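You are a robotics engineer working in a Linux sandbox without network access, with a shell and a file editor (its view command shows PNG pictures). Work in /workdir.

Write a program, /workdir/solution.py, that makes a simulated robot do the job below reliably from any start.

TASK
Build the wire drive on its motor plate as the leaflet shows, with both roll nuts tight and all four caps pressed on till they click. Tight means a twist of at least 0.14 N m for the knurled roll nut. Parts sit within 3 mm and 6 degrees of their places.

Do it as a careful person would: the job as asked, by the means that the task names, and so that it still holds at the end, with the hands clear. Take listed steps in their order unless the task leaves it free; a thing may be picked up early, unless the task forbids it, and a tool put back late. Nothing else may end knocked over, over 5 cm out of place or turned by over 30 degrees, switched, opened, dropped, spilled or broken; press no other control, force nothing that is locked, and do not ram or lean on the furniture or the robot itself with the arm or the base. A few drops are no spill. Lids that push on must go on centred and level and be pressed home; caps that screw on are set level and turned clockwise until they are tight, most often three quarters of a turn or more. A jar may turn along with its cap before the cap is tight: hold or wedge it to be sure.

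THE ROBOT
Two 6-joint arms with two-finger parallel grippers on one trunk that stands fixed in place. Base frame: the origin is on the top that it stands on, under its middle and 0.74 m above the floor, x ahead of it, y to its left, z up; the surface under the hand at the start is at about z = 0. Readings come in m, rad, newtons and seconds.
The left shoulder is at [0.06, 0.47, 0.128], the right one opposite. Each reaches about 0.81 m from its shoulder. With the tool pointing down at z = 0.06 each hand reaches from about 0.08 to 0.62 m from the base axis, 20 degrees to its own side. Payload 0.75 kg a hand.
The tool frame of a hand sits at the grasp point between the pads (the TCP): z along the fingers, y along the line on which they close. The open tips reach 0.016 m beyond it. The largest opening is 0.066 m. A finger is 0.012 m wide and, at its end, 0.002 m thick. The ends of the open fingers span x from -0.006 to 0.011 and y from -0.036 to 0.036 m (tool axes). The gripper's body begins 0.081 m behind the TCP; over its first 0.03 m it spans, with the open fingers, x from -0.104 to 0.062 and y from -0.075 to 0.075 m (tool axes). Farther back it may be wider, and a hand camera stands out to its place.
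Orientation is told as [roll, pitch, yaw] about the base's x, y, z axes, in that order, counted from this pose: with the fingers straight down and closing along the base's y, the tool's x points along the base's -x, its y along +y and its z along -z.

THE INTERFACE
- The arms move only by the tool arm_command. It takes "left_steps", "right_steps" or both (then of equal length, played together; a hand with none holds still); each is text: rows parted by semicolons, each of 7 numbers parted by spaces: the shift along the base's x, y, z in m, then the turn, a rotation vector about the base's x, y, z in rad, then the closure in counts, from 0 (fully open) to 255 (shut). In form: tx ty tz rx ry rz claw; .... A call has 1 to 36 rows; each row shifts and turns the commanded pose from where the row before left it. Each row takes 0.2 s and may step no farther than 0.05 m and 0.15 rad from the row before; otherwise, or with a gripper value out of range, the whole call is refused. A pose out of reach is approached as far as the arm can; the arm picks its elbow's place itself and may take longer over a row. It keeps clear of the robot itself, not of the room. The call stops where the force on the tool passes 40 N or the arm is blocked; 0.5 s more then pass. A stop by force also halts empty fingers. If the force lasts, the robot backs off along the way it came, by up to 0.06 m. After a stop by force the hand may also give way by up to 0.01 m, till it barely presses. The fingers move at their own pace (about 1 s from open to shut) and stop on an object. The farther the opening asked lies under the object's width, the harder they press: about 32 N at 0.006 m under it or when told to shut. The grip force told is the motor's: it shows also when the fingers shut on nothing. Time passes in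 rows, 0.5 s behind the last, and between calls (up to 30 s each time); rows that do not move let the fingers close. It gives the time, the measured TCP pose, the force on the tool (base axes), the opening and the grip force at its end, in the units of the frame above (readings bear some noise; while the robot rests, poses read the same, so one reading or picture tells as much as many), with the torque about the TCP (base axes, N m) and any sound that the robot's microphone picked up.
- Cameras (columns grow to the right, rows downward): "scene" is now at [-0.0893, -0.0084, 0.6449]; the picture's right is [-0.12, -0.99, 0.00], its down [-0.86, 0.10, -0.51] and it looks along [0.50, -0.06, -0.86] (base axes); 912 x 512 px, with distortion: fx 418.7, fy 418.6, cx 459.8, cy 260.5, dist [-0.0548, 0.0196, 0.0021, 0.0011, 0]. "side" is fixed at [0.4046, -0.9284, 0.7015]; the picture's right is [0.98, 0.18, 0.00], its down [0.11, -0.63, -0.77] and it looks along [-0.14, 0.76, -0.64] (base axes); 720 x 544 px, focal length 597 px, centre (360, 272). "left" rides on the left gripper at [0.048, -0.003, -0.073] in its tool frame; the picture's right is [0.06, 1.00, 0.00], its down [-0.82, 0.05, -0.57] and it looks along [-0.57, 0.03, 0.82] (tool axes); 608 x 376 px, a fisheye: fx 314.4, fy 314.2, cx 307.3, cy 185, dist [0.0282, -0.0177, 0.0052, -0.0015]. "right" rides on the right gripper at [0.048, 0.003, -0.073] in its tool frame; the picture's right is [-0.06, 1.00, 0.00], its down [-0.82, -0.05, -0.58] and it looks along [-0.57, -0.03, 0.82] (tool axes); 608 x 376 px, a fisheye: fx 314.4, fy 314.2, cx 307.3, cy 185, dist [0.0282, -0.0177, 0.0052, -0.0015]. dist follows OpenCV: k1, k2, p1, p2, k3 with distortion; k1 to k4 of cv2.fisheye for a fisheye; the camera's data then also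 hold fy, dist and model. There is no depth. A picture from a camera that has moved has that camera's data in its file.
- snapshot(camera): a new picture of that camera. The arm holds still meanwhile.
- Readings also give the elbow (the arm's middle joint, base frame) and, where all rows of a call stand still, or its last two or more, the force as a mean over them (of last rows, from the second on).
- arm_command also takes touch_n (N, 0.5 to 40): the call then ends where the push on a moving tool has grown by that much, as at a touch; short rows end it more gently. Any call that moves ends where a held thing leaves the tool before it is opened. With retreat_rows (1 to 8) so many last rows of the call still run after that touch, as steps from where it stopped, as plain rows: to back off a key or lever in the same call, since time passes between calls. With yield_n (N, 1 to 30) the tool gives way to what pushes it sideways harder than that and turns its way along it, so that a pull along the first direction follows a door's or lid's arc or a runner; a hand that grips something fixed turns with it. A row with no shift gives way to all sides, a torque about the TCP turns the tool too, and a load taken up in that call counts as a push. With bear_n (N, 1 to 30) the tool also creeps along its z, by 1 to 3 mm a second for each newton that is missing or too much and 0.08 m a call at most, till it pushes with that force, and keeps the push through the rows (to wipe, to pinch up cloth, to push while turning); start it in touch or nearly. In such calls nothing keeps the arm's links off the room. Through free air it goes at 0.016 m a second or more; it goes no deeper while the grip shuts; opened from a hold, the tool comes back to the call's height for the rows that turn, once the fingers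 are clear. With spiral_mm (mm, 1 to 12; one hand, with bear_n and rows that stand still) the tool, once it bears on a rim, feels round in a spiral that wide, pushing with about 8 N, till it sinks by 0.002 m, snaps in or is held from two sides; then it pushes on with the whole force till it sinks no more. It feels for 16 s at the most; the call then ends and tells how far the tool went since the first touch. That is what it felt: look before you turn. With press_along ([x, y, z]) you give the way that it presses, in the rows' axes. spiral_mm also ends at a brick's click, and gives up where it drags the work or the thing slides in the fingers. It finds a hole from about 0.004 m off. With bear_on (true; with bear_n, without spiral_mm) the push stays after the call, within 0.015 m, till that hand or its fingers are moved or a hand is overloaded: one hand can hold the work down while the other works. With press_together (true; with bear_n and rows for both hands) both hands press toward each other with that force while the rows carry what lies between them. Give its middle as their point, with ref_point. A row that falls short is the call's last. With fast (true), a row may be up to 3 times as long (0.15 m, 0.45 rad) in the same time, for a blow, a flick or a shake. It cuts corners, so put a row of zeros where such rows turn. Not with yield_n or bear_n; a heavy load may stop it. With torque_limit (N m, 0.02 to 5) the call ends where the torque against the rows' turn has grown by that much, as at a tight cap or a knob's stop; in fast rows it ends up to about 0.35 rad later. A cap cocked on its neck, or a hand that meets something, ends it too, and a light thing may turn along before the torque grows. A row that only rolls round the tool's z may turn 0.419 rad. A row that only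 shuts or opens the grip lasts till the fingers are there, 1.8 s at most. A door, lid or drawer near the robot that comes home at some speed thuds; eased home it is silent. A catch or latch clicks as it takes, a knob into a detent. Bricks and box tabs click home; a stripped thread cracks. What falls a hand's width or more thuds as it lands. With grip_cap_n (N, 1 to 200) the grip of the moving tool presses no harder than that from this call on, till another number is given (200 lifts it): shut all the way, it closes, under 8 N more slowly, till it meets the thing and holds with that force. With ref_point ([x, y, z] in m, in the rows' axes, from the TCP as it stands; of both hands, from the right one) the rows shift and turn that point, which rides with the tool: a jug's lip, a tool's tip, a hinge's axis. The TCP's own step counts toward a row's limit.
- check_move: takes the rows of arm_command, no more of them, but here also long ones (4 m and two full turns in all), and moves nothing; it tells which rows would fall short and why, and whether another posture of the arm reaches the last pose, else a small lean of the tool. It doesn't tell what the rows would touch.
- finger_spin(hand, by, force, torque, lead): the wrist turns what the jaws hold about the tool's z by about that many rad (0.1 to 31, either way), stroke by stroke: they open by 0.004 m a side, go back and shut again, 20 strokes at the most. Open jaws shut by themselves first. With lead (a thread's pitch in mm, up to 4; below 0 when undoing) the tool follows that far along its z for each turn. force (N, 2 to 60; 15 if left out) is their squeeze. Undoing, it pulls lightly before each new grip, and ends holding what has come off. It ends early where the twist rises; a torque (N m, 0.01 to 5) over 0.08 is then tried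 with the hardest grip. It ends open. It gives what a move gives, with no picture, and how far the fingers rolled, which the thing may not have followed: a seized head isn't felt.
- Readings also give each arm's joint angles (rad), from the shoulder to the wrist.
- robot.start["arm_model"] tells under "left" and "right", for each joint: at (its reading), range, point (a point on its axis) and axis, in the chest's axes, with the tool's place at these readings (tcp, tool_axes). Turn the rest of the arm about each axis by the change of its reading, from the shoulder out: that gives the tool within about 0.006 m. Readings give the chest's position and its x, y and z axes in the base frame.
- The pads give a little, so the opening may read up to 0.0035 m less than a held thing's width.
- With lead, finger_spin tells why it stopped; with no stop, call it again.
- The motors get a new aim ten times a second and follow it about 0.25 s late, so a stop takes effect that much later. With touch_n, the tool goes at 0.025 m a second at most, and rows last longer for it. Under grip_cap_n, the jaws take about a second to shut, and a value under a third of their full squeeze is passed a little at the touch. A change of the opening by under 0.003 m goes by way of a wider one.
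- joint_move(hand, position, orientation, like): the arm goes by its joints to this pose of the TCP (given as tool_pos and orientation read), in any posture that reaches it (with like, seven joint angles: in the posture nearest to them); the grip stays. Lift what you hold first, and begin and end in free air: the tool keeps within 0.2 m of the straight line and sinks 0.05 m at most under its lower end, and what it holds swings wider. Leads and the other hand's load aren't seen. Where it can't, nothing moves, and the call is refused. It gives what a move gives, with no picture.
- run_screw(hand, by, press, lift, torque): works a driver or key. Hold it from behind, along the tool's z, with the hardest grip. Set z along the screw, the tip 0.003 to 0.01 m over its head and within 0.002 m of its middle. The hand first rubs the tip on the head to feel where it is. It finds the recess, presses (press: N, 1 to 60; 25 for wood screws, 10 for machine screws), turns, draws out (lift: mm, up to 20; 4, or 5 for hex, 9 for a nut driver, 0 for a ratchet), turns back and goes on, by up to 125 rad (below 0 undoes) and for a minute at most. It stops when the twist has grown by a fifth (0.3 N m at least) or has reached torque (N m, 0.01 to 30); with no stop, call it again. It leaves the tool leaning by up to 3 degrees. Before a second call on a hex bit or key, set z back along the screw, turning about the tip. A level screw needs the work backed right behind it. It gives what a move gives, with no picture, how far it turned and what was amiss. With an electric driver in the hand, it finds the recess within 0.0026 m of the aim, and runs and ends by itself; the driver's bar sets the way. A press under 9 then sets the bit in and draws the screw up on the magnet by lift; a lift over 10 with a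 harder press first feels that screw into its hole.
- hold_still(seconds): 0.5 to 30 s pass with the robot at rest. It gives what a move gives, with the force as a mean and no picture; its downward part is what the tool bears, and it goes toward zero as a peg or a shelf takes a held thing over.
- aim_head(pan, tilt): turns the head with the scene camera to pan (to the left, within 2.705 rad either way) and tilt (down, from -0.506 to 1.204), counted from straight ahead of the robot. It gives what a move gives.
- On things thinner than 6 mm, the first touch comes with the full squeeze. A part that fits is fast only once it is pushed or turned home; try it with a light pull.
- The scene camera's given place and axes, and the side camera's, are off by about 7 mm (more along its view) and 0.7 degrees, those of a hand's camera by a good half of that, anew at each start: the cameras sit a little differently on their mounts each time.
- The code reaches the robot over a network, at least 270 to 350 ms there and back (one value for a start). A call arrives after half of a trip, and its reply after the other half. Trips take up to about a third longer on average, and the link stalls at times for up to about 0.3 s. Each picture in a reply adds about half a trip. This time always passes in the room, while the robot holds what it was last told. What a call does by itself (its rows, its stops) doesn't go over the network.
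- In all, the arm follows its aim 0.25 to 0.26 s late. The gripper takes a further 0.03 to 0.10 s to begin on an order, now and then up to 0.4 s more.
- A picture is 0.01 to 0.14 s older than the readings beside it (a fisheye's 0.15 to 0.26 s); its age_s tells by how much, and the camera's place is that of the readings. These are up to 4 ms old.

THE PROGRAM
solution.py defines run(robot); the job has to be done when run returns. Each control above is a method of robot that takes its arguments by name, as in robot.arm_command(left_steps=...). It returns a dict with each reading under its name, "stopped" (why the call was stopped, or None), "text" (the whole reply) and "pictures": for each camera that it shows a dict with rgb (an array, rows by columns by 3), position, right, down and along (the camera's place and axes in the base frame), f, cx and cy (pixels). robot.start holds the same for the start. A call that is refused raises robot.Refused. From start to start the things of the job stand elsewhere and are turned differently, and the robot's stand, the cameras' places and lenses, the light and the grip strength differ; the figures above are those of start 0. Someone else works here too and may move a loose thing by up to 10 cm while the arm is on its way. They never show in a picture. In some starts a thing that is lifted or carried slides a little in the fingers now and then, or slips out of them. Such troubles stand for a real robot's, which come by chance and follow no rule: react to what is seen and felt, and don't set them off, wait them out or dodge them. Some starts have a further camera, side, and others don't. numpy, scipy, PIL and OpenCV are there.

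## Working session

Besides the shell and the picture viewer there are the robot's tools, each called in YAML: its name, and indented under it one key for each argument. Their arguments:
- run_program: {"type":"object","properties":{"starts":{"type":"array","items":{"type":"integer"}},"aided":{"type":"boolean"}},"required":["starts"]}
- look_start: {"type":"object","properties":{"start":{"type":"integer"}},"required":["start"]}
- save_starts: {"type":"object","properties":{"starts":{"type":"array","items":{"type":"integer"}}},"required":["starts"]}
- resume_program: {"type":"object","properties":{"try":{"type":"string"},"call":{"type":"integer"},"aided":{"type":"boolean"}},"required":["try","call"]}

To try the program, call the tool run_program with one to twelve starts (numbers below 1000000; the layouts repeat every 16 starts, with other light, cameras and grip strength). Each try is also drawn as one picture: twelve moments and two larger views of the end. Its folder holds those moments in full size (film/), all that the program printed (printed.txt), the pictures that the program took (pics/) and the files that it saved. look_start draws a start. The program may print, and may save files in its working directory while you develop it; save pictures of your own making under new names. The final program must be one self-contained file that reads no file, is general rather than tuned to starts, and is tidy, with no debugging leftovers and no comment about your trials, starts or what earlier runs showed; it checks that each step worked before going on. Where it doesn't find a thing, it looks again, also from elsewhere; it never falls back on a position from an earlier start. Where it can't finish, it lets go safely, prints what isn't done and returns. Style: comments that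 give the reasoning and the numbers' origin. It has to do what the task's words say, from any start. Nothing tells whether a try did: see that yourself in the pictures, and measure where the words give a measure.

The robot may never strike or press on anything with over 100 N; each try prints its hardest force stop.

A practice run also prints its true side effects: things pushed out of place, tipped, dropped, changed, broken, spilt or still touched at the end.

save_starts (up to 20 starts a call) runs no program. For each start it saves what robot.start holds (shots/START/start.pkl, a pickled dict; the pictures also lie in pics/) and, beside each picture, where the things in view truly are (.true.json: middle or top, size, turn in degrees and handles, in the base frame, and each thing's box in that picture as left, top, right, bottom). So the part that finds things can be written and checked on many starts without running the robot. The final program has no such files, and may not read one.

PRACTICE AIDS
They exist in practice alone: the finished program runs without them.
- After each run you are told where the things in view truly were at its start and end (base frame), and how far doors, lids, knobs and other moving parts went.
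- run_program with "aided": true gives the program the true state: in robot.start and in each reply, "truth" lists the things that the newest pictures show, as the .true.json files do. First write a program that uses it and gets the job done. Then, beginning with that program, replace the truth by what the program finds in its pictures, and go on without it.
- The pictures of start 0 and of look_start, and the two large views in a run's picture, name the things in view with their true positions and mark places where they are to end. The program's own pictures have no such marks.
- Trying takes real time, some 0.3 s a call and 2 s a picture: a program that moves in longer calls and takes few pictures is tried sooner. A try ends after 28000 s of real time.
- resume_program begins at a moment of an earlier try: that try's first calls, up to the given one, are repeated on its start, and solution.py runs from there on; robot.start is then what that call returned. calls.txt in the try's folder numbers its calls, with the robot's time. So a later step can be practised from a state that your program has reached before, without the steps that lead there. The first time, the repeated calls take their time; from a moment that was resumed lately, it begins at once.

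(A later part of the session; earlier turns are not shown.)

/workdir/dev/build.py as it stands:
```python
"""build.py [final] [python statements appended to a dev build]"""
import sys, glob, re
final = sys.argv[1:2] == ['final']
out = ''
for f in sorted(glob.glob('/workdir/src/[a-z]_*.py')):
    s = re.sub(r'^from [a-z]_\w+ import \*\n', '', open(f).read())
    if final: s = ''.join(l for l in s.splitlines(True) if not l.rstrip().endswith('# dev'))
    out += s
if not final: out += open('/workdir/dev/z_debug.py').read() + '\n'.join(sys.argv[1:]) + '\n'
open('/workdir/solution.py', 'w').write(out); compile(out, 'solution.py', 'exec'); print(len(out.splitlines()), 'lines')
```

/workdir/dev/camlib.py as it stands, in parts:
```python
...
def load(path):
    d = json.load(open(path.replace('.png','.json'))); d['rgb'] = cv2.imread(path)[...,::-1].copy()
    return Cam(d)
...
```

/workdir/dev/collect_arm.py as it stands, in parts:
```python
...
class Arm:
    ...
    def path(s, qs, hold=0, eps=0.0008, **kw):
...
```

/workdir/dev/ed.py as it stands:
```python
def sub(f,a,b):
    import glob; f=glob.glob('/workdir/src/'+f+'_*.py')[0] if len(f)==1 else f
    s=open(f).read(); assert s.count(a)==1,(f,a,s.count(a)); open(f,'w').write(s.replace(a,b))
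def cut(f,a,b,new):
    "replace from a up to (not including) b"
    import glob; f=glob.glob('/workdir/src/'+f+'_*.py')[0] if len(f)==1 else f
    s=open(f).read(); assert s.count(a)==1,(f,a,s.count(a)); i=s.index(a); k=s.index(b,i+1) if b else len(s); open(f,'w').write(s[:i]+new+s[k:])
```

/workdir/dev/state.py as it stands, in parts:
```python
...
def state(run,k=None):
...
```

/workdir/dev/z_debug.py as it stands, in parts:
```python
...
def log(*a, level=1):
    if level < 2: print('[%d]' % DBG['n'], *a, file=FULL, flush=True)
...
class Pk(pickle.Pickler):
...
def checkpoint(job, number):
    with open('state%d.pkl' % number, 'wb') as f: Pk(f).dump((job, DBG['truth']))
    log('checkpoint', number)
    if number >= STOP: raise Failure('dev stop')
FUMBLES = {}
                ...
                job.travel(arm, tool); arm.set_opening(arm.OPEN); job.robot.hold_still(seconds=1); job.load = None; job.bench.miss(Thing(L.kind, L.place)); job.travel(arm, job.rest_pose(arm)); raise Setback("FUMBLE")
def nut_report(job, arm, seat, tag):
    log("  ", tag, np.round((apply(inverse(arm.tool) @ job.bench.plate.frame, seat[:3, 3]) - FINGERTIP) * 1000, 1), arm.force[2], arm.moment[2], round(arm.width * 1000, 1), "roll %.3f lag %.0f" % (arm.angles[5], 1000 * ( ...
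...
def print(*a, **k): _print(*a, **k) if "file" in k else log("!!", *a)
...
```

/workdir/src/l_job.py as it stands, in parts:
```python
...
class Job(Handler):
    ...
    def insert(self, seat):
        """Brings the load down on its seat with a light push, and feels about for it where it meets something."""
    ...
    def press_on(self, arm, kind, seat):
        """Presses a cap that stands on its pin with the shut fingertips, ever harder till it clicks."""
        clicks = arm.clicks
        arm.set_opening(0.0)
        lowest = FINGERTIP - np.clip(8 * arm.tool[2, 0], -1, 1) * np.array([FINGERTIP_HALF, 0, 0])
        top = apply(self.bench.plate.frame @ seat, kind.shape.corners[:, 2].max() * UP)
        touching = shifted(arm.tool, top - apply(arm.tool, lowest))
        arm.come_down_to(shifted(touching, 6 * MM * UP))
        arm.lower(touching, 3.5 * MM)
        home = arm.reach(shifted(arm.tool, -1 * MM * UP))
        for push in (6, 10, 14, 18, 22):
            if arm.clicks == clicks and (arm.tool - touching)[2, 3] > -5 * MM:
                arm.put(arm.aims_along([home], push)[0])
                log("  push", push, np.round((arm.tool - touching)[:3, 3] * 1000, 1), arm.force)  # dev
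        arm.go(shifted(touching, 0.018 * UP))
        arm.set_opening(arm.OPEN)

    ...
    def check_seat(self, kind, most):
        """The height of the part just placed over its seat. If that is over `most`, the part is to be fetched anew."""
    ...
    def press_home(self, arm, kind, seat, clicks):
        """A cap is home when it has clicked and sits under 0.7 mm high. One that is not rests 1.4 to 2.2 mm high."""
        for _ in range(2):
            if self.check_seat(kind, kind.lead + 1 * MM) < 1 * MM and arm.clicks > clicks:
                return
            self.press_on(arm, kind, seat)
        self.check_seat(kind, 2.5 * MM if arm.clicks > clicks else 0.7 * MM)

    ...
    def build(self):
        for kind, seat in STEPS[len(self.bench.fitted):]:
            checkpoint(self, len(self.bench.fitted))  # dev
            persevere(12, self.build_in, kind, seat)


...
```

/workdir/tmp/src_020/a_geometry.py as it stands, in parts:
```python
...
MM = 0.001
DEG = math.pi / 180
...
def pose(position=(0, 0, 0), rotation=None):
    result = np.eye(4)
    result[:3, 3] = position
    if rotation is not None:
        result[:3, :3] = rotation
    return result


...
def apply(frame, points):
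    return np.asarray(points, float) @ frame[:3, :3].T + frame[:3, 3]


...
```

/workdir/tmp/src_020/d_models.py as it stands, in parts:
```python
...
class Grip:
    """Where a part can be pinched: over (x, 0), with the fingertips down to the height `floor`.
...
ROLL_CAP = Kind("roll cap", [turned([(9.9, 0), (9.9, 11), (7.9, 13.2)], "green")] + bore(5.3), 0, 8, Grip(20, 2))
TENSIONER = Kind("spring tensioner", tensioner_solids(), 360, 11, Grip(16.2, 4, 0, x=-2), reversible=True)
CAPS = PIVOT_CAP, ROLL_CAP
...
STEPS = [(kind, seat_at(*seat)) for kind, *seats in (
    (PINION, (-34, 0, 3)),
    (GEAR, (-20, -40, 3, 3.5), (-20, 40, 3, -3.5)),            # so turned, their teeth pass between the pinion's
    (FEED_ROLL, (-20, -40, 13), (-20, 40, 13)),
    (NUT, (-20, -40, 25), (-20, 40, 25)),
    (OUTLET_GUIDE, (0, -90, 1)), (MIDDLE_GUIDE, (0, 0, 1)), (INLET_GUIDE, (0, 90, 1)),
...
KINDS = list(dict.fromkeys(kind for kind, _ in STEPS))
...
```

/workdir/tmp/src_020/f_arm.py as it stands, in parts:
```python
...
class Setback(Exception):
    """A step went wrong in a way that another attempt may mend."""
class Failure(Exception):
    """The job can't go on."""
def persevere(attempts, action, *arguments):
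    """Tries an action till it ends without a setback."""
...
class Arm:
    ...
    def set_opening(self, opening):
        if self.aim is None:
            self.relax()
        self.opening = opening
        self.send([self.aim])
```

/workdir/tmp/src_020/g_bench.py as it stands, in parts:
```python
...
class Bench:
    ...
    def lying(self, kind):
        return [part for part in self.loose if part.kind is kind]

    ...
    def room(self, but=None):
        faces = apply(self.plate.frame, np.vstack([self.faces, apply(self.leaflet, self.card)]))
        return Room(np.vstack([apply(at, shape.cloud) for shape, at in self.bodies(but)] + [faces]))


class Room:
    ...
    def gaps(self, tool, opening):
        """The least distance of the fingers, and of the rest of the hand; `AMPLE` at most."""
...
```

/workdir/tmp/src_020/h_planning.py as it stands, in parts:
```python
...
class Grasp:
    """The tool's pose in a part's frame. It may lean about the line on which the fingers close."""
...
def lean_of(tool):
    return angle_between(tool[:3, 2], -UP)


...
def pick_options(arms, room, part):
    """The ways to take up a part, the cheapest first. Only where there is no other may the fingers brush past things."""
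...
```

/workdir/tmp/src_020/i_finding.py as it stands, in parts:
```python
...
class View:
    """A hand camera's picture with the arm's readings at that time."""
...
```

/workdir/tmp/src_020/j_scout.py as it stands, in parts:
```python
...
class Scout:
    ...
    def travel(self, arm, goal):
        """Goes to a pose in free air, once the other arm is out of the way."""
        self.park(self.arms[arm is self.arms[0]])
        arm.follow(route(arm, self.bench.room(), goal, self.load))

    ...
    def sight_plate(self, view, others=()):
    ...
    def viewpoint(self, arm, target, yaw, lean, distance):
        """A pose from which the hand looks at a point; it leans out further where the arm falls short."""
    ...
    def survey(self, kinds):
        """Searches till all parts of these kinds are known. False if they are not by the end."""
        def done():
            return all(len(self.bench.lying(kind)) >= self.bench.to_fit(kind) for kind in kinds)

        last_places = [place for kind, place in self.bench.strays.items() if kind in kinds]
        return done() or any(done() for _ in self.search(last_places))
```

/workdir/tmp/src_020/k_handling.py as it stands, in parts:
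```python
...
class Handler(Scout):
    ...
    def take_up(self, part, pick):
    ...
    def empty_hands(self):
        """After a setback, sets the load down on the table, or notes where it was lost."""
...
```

```bash
cd /workdir && cat src/e_calibration.py; sed -n 60,150p src/a_geometry.py; grep -n "def \|^class \|^[A-Z_]* =" src/b_shapes.py; sed -n '/^def cast/,$p' src/b_shapes.py
```

```text
from d_models import *


# ----------------------------------------------------------------------------------------------
# Calibration. The motors' readings are off by some degrees and the hand cameras by some mm, anew
# at each start. Every sighting of the fingers, the plate or a part on the table narrows that down.
# ----------------------------------------------------------------------------------------------

class Thing:
    """Something that rests at a known height and lean; its place and yaw are estimated."""

    def __init__(self, kind, frame, score=1.0):
        self.kind, self.frame, self.score = kind, frame, score

    @property
    def middle(self):
        return apply(self.frame, self.kind.shape.centre)

    @property
    def tilt(self):
        return angle_between(self.frame[2, :3], UP)

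    @property
    def period(self):
        return self.kind.period if math.sin(self.tilt) < 0.1 else 2 * math.pi

    def is_toppled(self, other):
        """Whether it is the same kind of part as another, but lies on another side."""
        return self.kind is other.kind and angle_between(self.frame[2, :3], other.frame[2, :3]) > 0.1

    def move_to(self, frame):
        """Takes the place and yaw of a fitted pose, but not its height and lean."""
        turn = frame[:3, :3] @ self.frame[:3, :3].T
        self.frame = pose((*frame[:2, 3], self.frame[2, 3]), rot_z(yaw_of(turn)) @ self.frame[:3, :3])


class Calibration:
    # An arm's errors, in mrad and mm: its six joints, its camera's shift and turn, its base's shift and lean.
    PRIOR = np.array([20, 15, 15, 60, 25, 50] + [4, 4, 4, 5, 5, 5] + [2, 2, 2, 6, 6]) * 1e-3
    ENCODER = 0.9e-3                           # rad: steps of 1.5 mrad and a little backlash

    def __init__(self, arms):
        self.arms = list(arms)
        self.sightings = []

    @staticmethod
    def slopes(arm, angles, frame):
        """How a pose seems to step (in its own axes) in the hand camera as each of the arm's errors grows."""
        links = arm.base @ arm.kinematics.links(angles + arm.errors[:6])
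        camera = links[-1] @ arm.mount
        frame = links[-1] if frame is None else frame
        none = np.zeros((3, 3))
        axes = np.vstack([links[range(6), :3, Kinematics.AXES], none, camera[:3, :3].T, none, np.eye(3)[:2]])
        shifts = np.cross(axes, frame[:3, 3] - np.vstack([links[:6, :3, 3], [camera[:3, 3]] * 6, [links[0, :3, 3]] * 5]))
        shifts[6:9], shifts[12:15] = camera[:3, :3].T, np.eye(3)
        return -np.vstack([(shifts @ frame[:3, :3]).T, (axes @ frame[:3, :3]).T]), inverse(camera) @ frame

    def add(self, arm, angles, thing, fit, size):
        """Takes in a fit of a thing that is about 2 `size` across; `thing` is None for the arm's own fingers."""
        by_joint = np.zeros((6, 6)) if thing is None else self.slopes(arm, angles, thing.frame)[0][:, :6]
        information = fit.tempered(size, by_joint @ by_joint.T * self.ENCODER ** 2)
        # A second look from the same place has the same errors, so it takes the place of the first.
        self.sightings = [old for old in self.sightings if old[2] is not thing or np.abs(old[1] - angles).max() > 0.03]
        self.sightings.append((arm, angles, thing, fit.frame, information))
        self.solve()

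    def solve(self, rounds=3):
        things = list(dict.fromkeys(thing for _, _, thing, _, _ in self.sightings if thing is not None))
        size = len(self.PRIOR)
        first = size * len(self.arms)
        for number in range(rounds):
            weights = np.r_[np.tile(self.PRIOR ** -2.0, len(self.arms)), np.tile([1.0, 1.0, 10.0], len(things))]
            normal = np.diag(weights)
            pull = -weights * np.r_[np.concatenate([arm.errors for arm in self.arms]), np.zeros(3 * len(things))]
            for age, (arm, angles, thing, seen, information) in enumerate(self.sightings[::-1]):
                slopes, expected = self.slopes(arm, angles, None if thing is None else thing.frame)
                columns = size * self.arms.index(arm) + np.arange(size)
                if thing is None:
                    slopes[:, :6] = slopes[:, 12:] = 0
                else:
                    axes = thing.frame[:3, :3]
                    slopes = np.c_[slopes, np.r_[axes[0], 0, 0, 0], np.r_[axes[1], 0, 0, 0], np.r_[0, 0, 0, axes[2]]]
                    columns = np.r_[columns, first + 3 * things.index(thing) + np.arange(3)]
                gap = step_between(expected, seen)
                # A sighting that disagrees with the rest fades; the newest gets one round to make its case.
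                weight = 1.0 if number == age == 0 else 1 / (1 + gap @ information @ gap / 20)
                # The model is good to 1 mm only, so what was just seen, where the arm works now, counts the most.
                weighted = slopes.T @ information * weight * (0.2 + 0.8 * math.exp(-age / 5))
                normal[np.ix_(columns, columns)] += weighted @ slopes
                pull[columns] += weighted @ gap
            covariance = np.linalg.inv(normal)
            change = covariance @ pull
            for i, arm in enumerate(self.arms):
                own = slice(size * i, size * (i + 1))
                arm.errors, arm.doubt = arm.errors + change[own], covariance[own, own]
            for thing, (x, y, yaw) in zip(things, change[first:].reshape(-1, 3)):
                thing.frame = pose(thing.frame[:3, 3] + (x, y, 0), rot_z(yaw) @ thing.frame[:3, :3])
def spun(frame, point, turn):
    """A frame after a turn about the upright through a point."""
    return pose(point, rot_z(turn)) @ pose(-point) @ frame


def shifted(frame, shift):
    return pose(frame[:3, 3] + shift, frame[:3, :3])


def nudged(frame, step):
    """The frame after a small step (shift, turn) that is given in its own axes."""
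    return frame @ pose(step[:3], rot(step[3:]))


def step_between(first, second):
    """The step that `nudged` needs to get from the first frame to the second."""
    relative = inverse(first) @ second
    return np.r_[relative[:3, 3], rotvec(relative[:3, :3])]


def yaw_of(frame):
    return math.atan2(frame[1, 0], frame[0, 0])


def wrap(angle, period=2 * math.pi):
    return (angle + period / 2) % period - period / 2


def unit(vectors):
    vectors = np.asarray(vectors, float)
    return vectors / (np.linalg.norm(vectors, axis=-1, keepdims=True) + 1e-12)


def grid(*axes):
    return np.stack(np.meshgrid(*axes, indexing="ij"), -1).reshape(-1, len(axes))


def angle_between(first, second):
    return np.arccos(np.clip(np.sum(first * second, axis=-1), -1, 1))


class Picture:
    """A picture with its lens. `told` is the camera's pose as the robot gives it."""

    def __init__(self, data):
        self.rgb = np.ascontiguousarray(data["rgb"], dtype=np.uint8)
        self.height, self.width = self.rgb.shape[:2]
        left, _, right = np.linalg.svd(np.array([data["right"], data["down"], data["along"]], float).T)
        self.told = pose(data["position"], left @ right)
        self.focal = np.array([data["f"], data.get("fy", data["f"])], float)
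        self.centre = np.array([data["cx"], data["cy"]], float)
        self.dist = np.array(data.get("dist", np.zeros(5)), float)
        self.fisheye = data.get("model") == "fisheye"

    def project(self, points):
        """Pixels of points that are given in the camera's axes."""
        k = self.dist
        if self.fisheye:
            radius = np.hypot(points[..., 0], points[..., 1]) + 1e-12
            angle = np.minimum(np.arctan2(radius, points[..., 2]), 1.5)
            a2 = angle * angle
            scale = angle * (1 + a2 * (k[0] + a2 * (k[1] + a2 * (k[2] + a2 * k[3])))) / radius
            plane = scale[..., None] * points[..., :2]
        else:
            depth = np.maximum(points[..., 2], 0.02)
            x, y = points[..., 0] / depth, points[..., 1] / depth
            r2 = np.minimum(x * x + y * y, 4.0)
            gain = 1 + r2 * (k[0] + r2 * (k[1] + r2 * k[4]))
            plane = np.stack([x * gain + 2 * k[2] * x * y + k[3] * (r2 + 2 * x * x),
                              y * gain + k[2] * (r2 + 2 * y * y) + 2 * k[3] * x * y], -1)
        return plane * self.focal + self.centre

    def rays(self, pixels):
        """Unit rays through pixels, in the camera's axes."""
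        plane = (np.asarray(pixels, float) - self.centre) / self.focal
        k = self.dist
        if self.fisheye:
            bent = np.linalg.norm(plane, axis=-1) + 1e-12
            angle = bent
            for _ in range(5):
                a2 = angle * angle
                angle = bent / (1 + a2 * (k[0] + a2 * (k[1] + a2 * (k[2] + a2 * k[3]))))
            return np.concatenate([plane * (np.sin(angle) / bent)[..., None], np.cos(angle)[..., None]], -1)
        flat = cv2.undistortPoints(plane.reshape(-1, 1, 2), np.eye(3), k).reshape(plane.shape)
        return unit(np.concatenate([flat, np.ones_like(flat[..., :1])], -1))


# ----------------------------------------------------------------------------------------------
# The arm's kinematics
# ----------------------------------------------------------------------------------------------

9:COLOURS = {
15:MATERIALS = list(COLOURS)
16:MATERIAL = {name: index for index, name in enumerate(MATERIALS)}
17:ROUND = 32                                     # corners of a ring that stands for a circle
20:class Solid:
23:    def __init__(self, rings, material, spacing=1.6):
38:    def moved(self, position=(0, 0, 0), rotation=None):
41:    def edge_samples(self):
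48:        def line(start, end, first, second, facet):
67:def rectangle(x0, x1, y0, y1, z):
71:def block(x0, x1, y0, y1, z0, z1, material, spacing=1.6):
75:def turned(profile, material, x=0.0, y=0.0, corners=ROUND):
82:def disc(radius, z0, z1, material, x=0.0, y=0.0):
86:class Shape:
87:    def __init__(self, solids):
98:    def distance(self, points):
106:def cast(bodies, rays):
def cast(bodies, rays):
    """What each ray from the origin meets first among (shape, pose) pairs.

    Gives the range, the body's and the solid's index (-1 for nothing), the material and the face's normal.
    """
    count = len(rays)
    depth, normal = np.full(count, np.inf), np.zeros((count, 3))
    body_index, solid_index = np.full(count, -1), np.full(count, -1)
    material = np.full(count, MATERIAL["table"])
    for b, (shape, frame) in enumerate(bodies):
        origin, local = inverse(frame)[:3, 3], rays @ frame[:3, :3]
        for s, solid in enumerate(shape.solids):
            towards = solid.centre - origin
            along = local @ towards
            near = np.flatnonzero((towards @ towards - along * along < solid.radius ** 2) & (along > -solid.radius))
            if not len(near):
                continue
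            slope = local[near] @ solid.normals.T
            slope[slope == 0] = 1e-12
            reach = (solid.offsets - solid.normals @ origin) / slope
            entries = np.where(slope < 0, reach, -np.inf)
            face, enter = entries.argmax(axis=1), entries.max(axis=1)
            leave = np.where(slope > 0, reach, np.inf).min(axis=1)
            hit = (enter < leave) & (leave > 0) & (enter < depth[near])
            rows = near[hit]
            depth[rows], body_index[rows], solid_index[rows], material[rows] = enter[hit], b, s, solid.material
            normal[rows] = solid.normals[face[hit]] @ frame[:3, :3].T
    return depth, body_index, solid_index, material, normal
```

```bash
cd /workdir && cat > tmp/e3.py <<'EOF'
import sys; sys.path.insert(0,'dev')
from ed import *
sub('d',"Grip(16.2, 4, 0, x=-2)","Grip(16.2, 5, 0, x=-3)")
sub('l',"for push in (6, 10, 14, 18, 22):","for push in (6, 9, 12, 15):              # N; a cap clicks at 10 or less")
sub('l',"""        for _ in range(2):
            if self.check_seat(kind, kind.lead + 1 * MM) < 1 * MM and arm.clicks > clicks:
                return
""","""        for most in (1 * MM, 2 * MM):
            if self.check_seat(kind, kind.lead + 1 * MM) < most and arm.clicks > clicks:
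                return
""")
sub('l','''"""A cap is home when it has clicked and sits under 0.7 mm high. One that is not rests 1.4 to 2.2 mm high."""''',
'''"""Till it clicks, a cap rests 1.4 to 2.2 mm high. One that has clicked and still looks high is pressed once more."""''')
sub('l',"persevere(12, self.build_in","persevere(16, self.build_in")
s=open('dev/z_debug.py').read()
s=s.replace('''def nut_report(''','''SCATTER = {}
def scatter(job, number):
    "dev: test pictures of parts that lie on the plate"
    plan = [v for s, v in SCATTER.items() if np.allclose(pickle.load(open('/workdir/shots/%d/start.pkl' % s, 'rb'))['left_tool_pos'], job.robot.start['left_tool_pos'], atol=0.002)]
    if not plan or plan[0][0] != number: return
    rng = np.random.default_rng(number); P = job.bench.plate
    for i, (k, y) in enumerate(zip(plan[0], rng.permutation([-0.065, 0, 0.065]))):
        kind = STEPS[k][0]
        try:
            spot = apply(P.frame, (rng.uniform(-0.03, 0.06), y + rng.uniform(-0.015, 0.015), 0))
            def grab():
                if job.load: job.empty_hands()
                job.survey([kind])
                part = min(job.bench.lying(kind), key=lambda p: np.linalg.norm(p.middle - spot))
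                job.take_up(part, min(pick_options(job.arms, job.bench.room(but=part), part), key=lambda p: p.cost + 10 * np.linalg.norm(p.arm.kinematics.shoulder - spot))); arm = job.load.arm
                tool = job.viewpoint(arm, spot, rng.uniform(-1.5, 1.5), (0, 0), rng.uniform(0.175, 0.185))
                if tool is None: raise Setback('no drop pose')
                job.travel(arm, tool); return arm
            arm = persevere(3, grab)
            arm.set_opening(arm.OPEN); job.robot.hold_still(seconds=2); job.load = None; log('SCATTER', KINDS.index(kind), kind.name, np.round(spot, 3))
            for yaw in (-2.4, -0.8, 0.8, 2.4):
                for y in (-0.07, 0, 0.07):
                    arm = min(job.arms, key=lambda a: np.linalg.norm(a.kinematics.shoulder - P.frame[:3, 3]))
                    tool = job.viewpoint(arm, apply(P.frame, (0.015, y, 0.015)), yaw, (0, 0), 0.18)
                    if tool is not None:
                        job.travel(arm, tool); v = View(arm); job.sight_plate(v); log('VIEW', y, yaw)
            with open('state%d.pkl' % (100 + i), 'wb') as f: Pk(f).dump((job, DBG['truth']))
        except (Setback, Failure, ValueError) as e: log('scatter failed', e)
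    raise Failure('dev stop')
def nut_report(''').replace("""    log('checkpoint', number)
""","""    log('checkpoint', number); scatter(job, number)
""")
open('dev/z_debug.py','w').write(s)
EOF
python3 tmp/e3.py; ls shots | sort -n | tr '\n' ' '; cat > tmp/tg.py <<'EOF'
import sys; sys.path.insert(0,'/workdir/dev')
from state import *
j=state('018_start22',19); kind,seat=STEPS[19]; room=j.bench.room(); g=kind.grips[0]
for yaw in g.yaws:
  print([round(1000*min(room.gaps(j.bench.plate.frame@seat@pose((dx*MM,0,0))@Grasp(g,yaw,0).frame,g.loose)),1) for dx in (-3,-2,-1,0,1,2,3)])
print((kind.shape.corners-kind.levers)[0])
EOF
python3 tmp/tg.py
```

```text
0 1 2 3 4 5 6 7 8 9 10 11 12 13 14 15 [np.float64(-0.5), np.float64(-0.1), np.float64(0.9), np.float64(1.8), np.float64(1.0), np.float64(0.1), np.float64(-0.5)]
[np.float64(-0.5), np.float64(0.3), np.float64(1.2), np.float64(1.6), np.float64(0.7), np.float64(-0.3), np.float64(-0.5)]
[0.003 0.    0.011]
```

save_starts:
  starts: [64,65,66,67,68,69,70,71,72,73,74,75]

```text
shots/64: start.pkl, pics/000_scene.true.json, pics/000_right.true.json, pics/000_left.true.json, pics/000_side.true.json
shots/65: start.pkl, pics/000_scene.true.json, pics/000_right.true.json, pics/000_left.true.json, pics/000_side.true.json
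shots/66: start.pkl, pics/000_scene.true.json, pics/000_right.true.json, pics/000_left.true.json, pics/000_side.true.json
shots/67: start.pkl, pics/000_scene.true.json, pics/000_right.true.json, pics/000_left.true.json, pics/000_side.true.json
shots/68: start.pkl, pics/000_scene.true.json, pics/000_right.true.json, pics/000_left.true.json, pics/000_side.true.json
shots/69: start.pkl, pics/000_scene.true.json, pics/000_right.true.json, pics/000_left.true.json, pics/000_side.true.json
shots/70: start.pkl, pics/000_scene.true.json, pics/000_right.true.json, pics/000_left.true.json, pics/000_side.true.json
shots/71: start.pkl, pics/000_scene.true.json, pics/000_right.true.json, pics/000_left.true.json, pics/000_side.true.json
shots/72: start.pkl, pics/000_scene.true.json, pics/000_right.true.json, pics/000_left.true.json, pics/000_side.true.json
shots/73: start.pkl, pics/000_scene.true.json, pics/000_right.true.json, pics/000_left.true.json, pics/000_side.true.json
shots/74: start.pkl, pics/000_scene.true.json, pics/000_right.true.json, pics/000_left.true.json, pics/000_side.true.json
shots/75: start.pkl, pics/000_scene.true.json, pics/000_right.true.json, pics/000_left.true.json, pics/000_side.true.json
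```

```bash
cd /workdir && python3 dev/build.py "SCATTER={64:(0,7,16),65:(1,5,18),66:(2,9,10),67:(3,12,8),68:(4,14,11),69:(5,7,13),70:(7,8,9),71:(10,14,16),72:(12,15,18),73:(14,16,19),74:(16,17,18),75:(6,11,12)}" && python3 dev/lint.py; cat > tmp/tg.py <<'EOF'
import sys; sys.path.insert(0,'/workdir/dev')
from state import *
for r in ('018_start22','018_start21','018_start3','018_start2'):
  j=state(r,19); P=j.bench.plate
  arm = min(j.arms, key=lambda a: np.linalg.norm(a.kinematics.shoulder - P.frame[:3, 3]))
  print([None if t is None else (round(t[2,3]*1000),round(lean_of(t)/DEG)) for t in [j.viewpoint(arm, apply(P.frame, (0.015, y, 0.015)), yaw, (0, 0), 0.18) for yaw in (-2.4, -0.8, 0.8, 2.4) for y in (-.07,0,.07)]])
  print([None if t is None else (round(t[2,3]*1000),round(lean_of(t)/DEG)) for t in [j.viewpoint(arm, apply(P.frame, (0.015, y, 0.0)), .5, (0, 0), 0.18) for arm in j.arms for y in (-.07,0,.07)]])
EOF
python3 tmp/tg.py
```

```text
2496 lines
unused ['persistent_id', 'persistent_load']
self.? []
long []
[(183, 0), (183, 0), (183, 0), (183, 0), (183, 0), (183, 0), (183, 0), (183, 0), (183, 0), (183, 0), (183, 0), (183, 0)]
[None, None, (154, 20), (168, 0), (168, 0), (168, 0)]
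[(182, 0), (182, 0), (182, 0), (182, 0), (182, 0), (182, 0), (182, 0), (182, 0), (182, 0), (182, 0), (182, 0), (182, 0)]
[None, None, (155, 10), (167, 0), (167, 0), (167, 0)]
[(183, 0), (183, 0), (180, 20), (183, 0), (183, 0), (180, 10), (183, 0), (183, 0), (180, 10), (183, 0), (183, 0), (180, 20)]
[(160, 10), (164, 0), (164, 0), (168, 0), (168, 0), (165, 10)]
[(175, 10), (175, 0), (175, 0), (172, 10), (175, 0), (175, 0), (173, 10), (175, 0), (175, 0), (176, 10), (175, 0), (175, 0)]
[None, (160, 0), (160, 0), (164, 0), (161, 10), None]
```

```bash
cd /workdir && sed -i 's/job.travel(arm, tool); return arm/job.travel(arm, shifted(tool, -0.018 * UP)); return arm/' dev/z_debug.py && python3 dev/build.py "SCATTER={64:(0,7,16),65:(1,5,18),66:(2,9,10),67:(3,12,8),68:(4,14,11),69:(5,7,13),70:(7,8,9),71:(10,14,16),72:(12,15,18),73:(14,16,19),74:(16,17,18),75:(6,11,12)}"
```

```text
2496 lines
```

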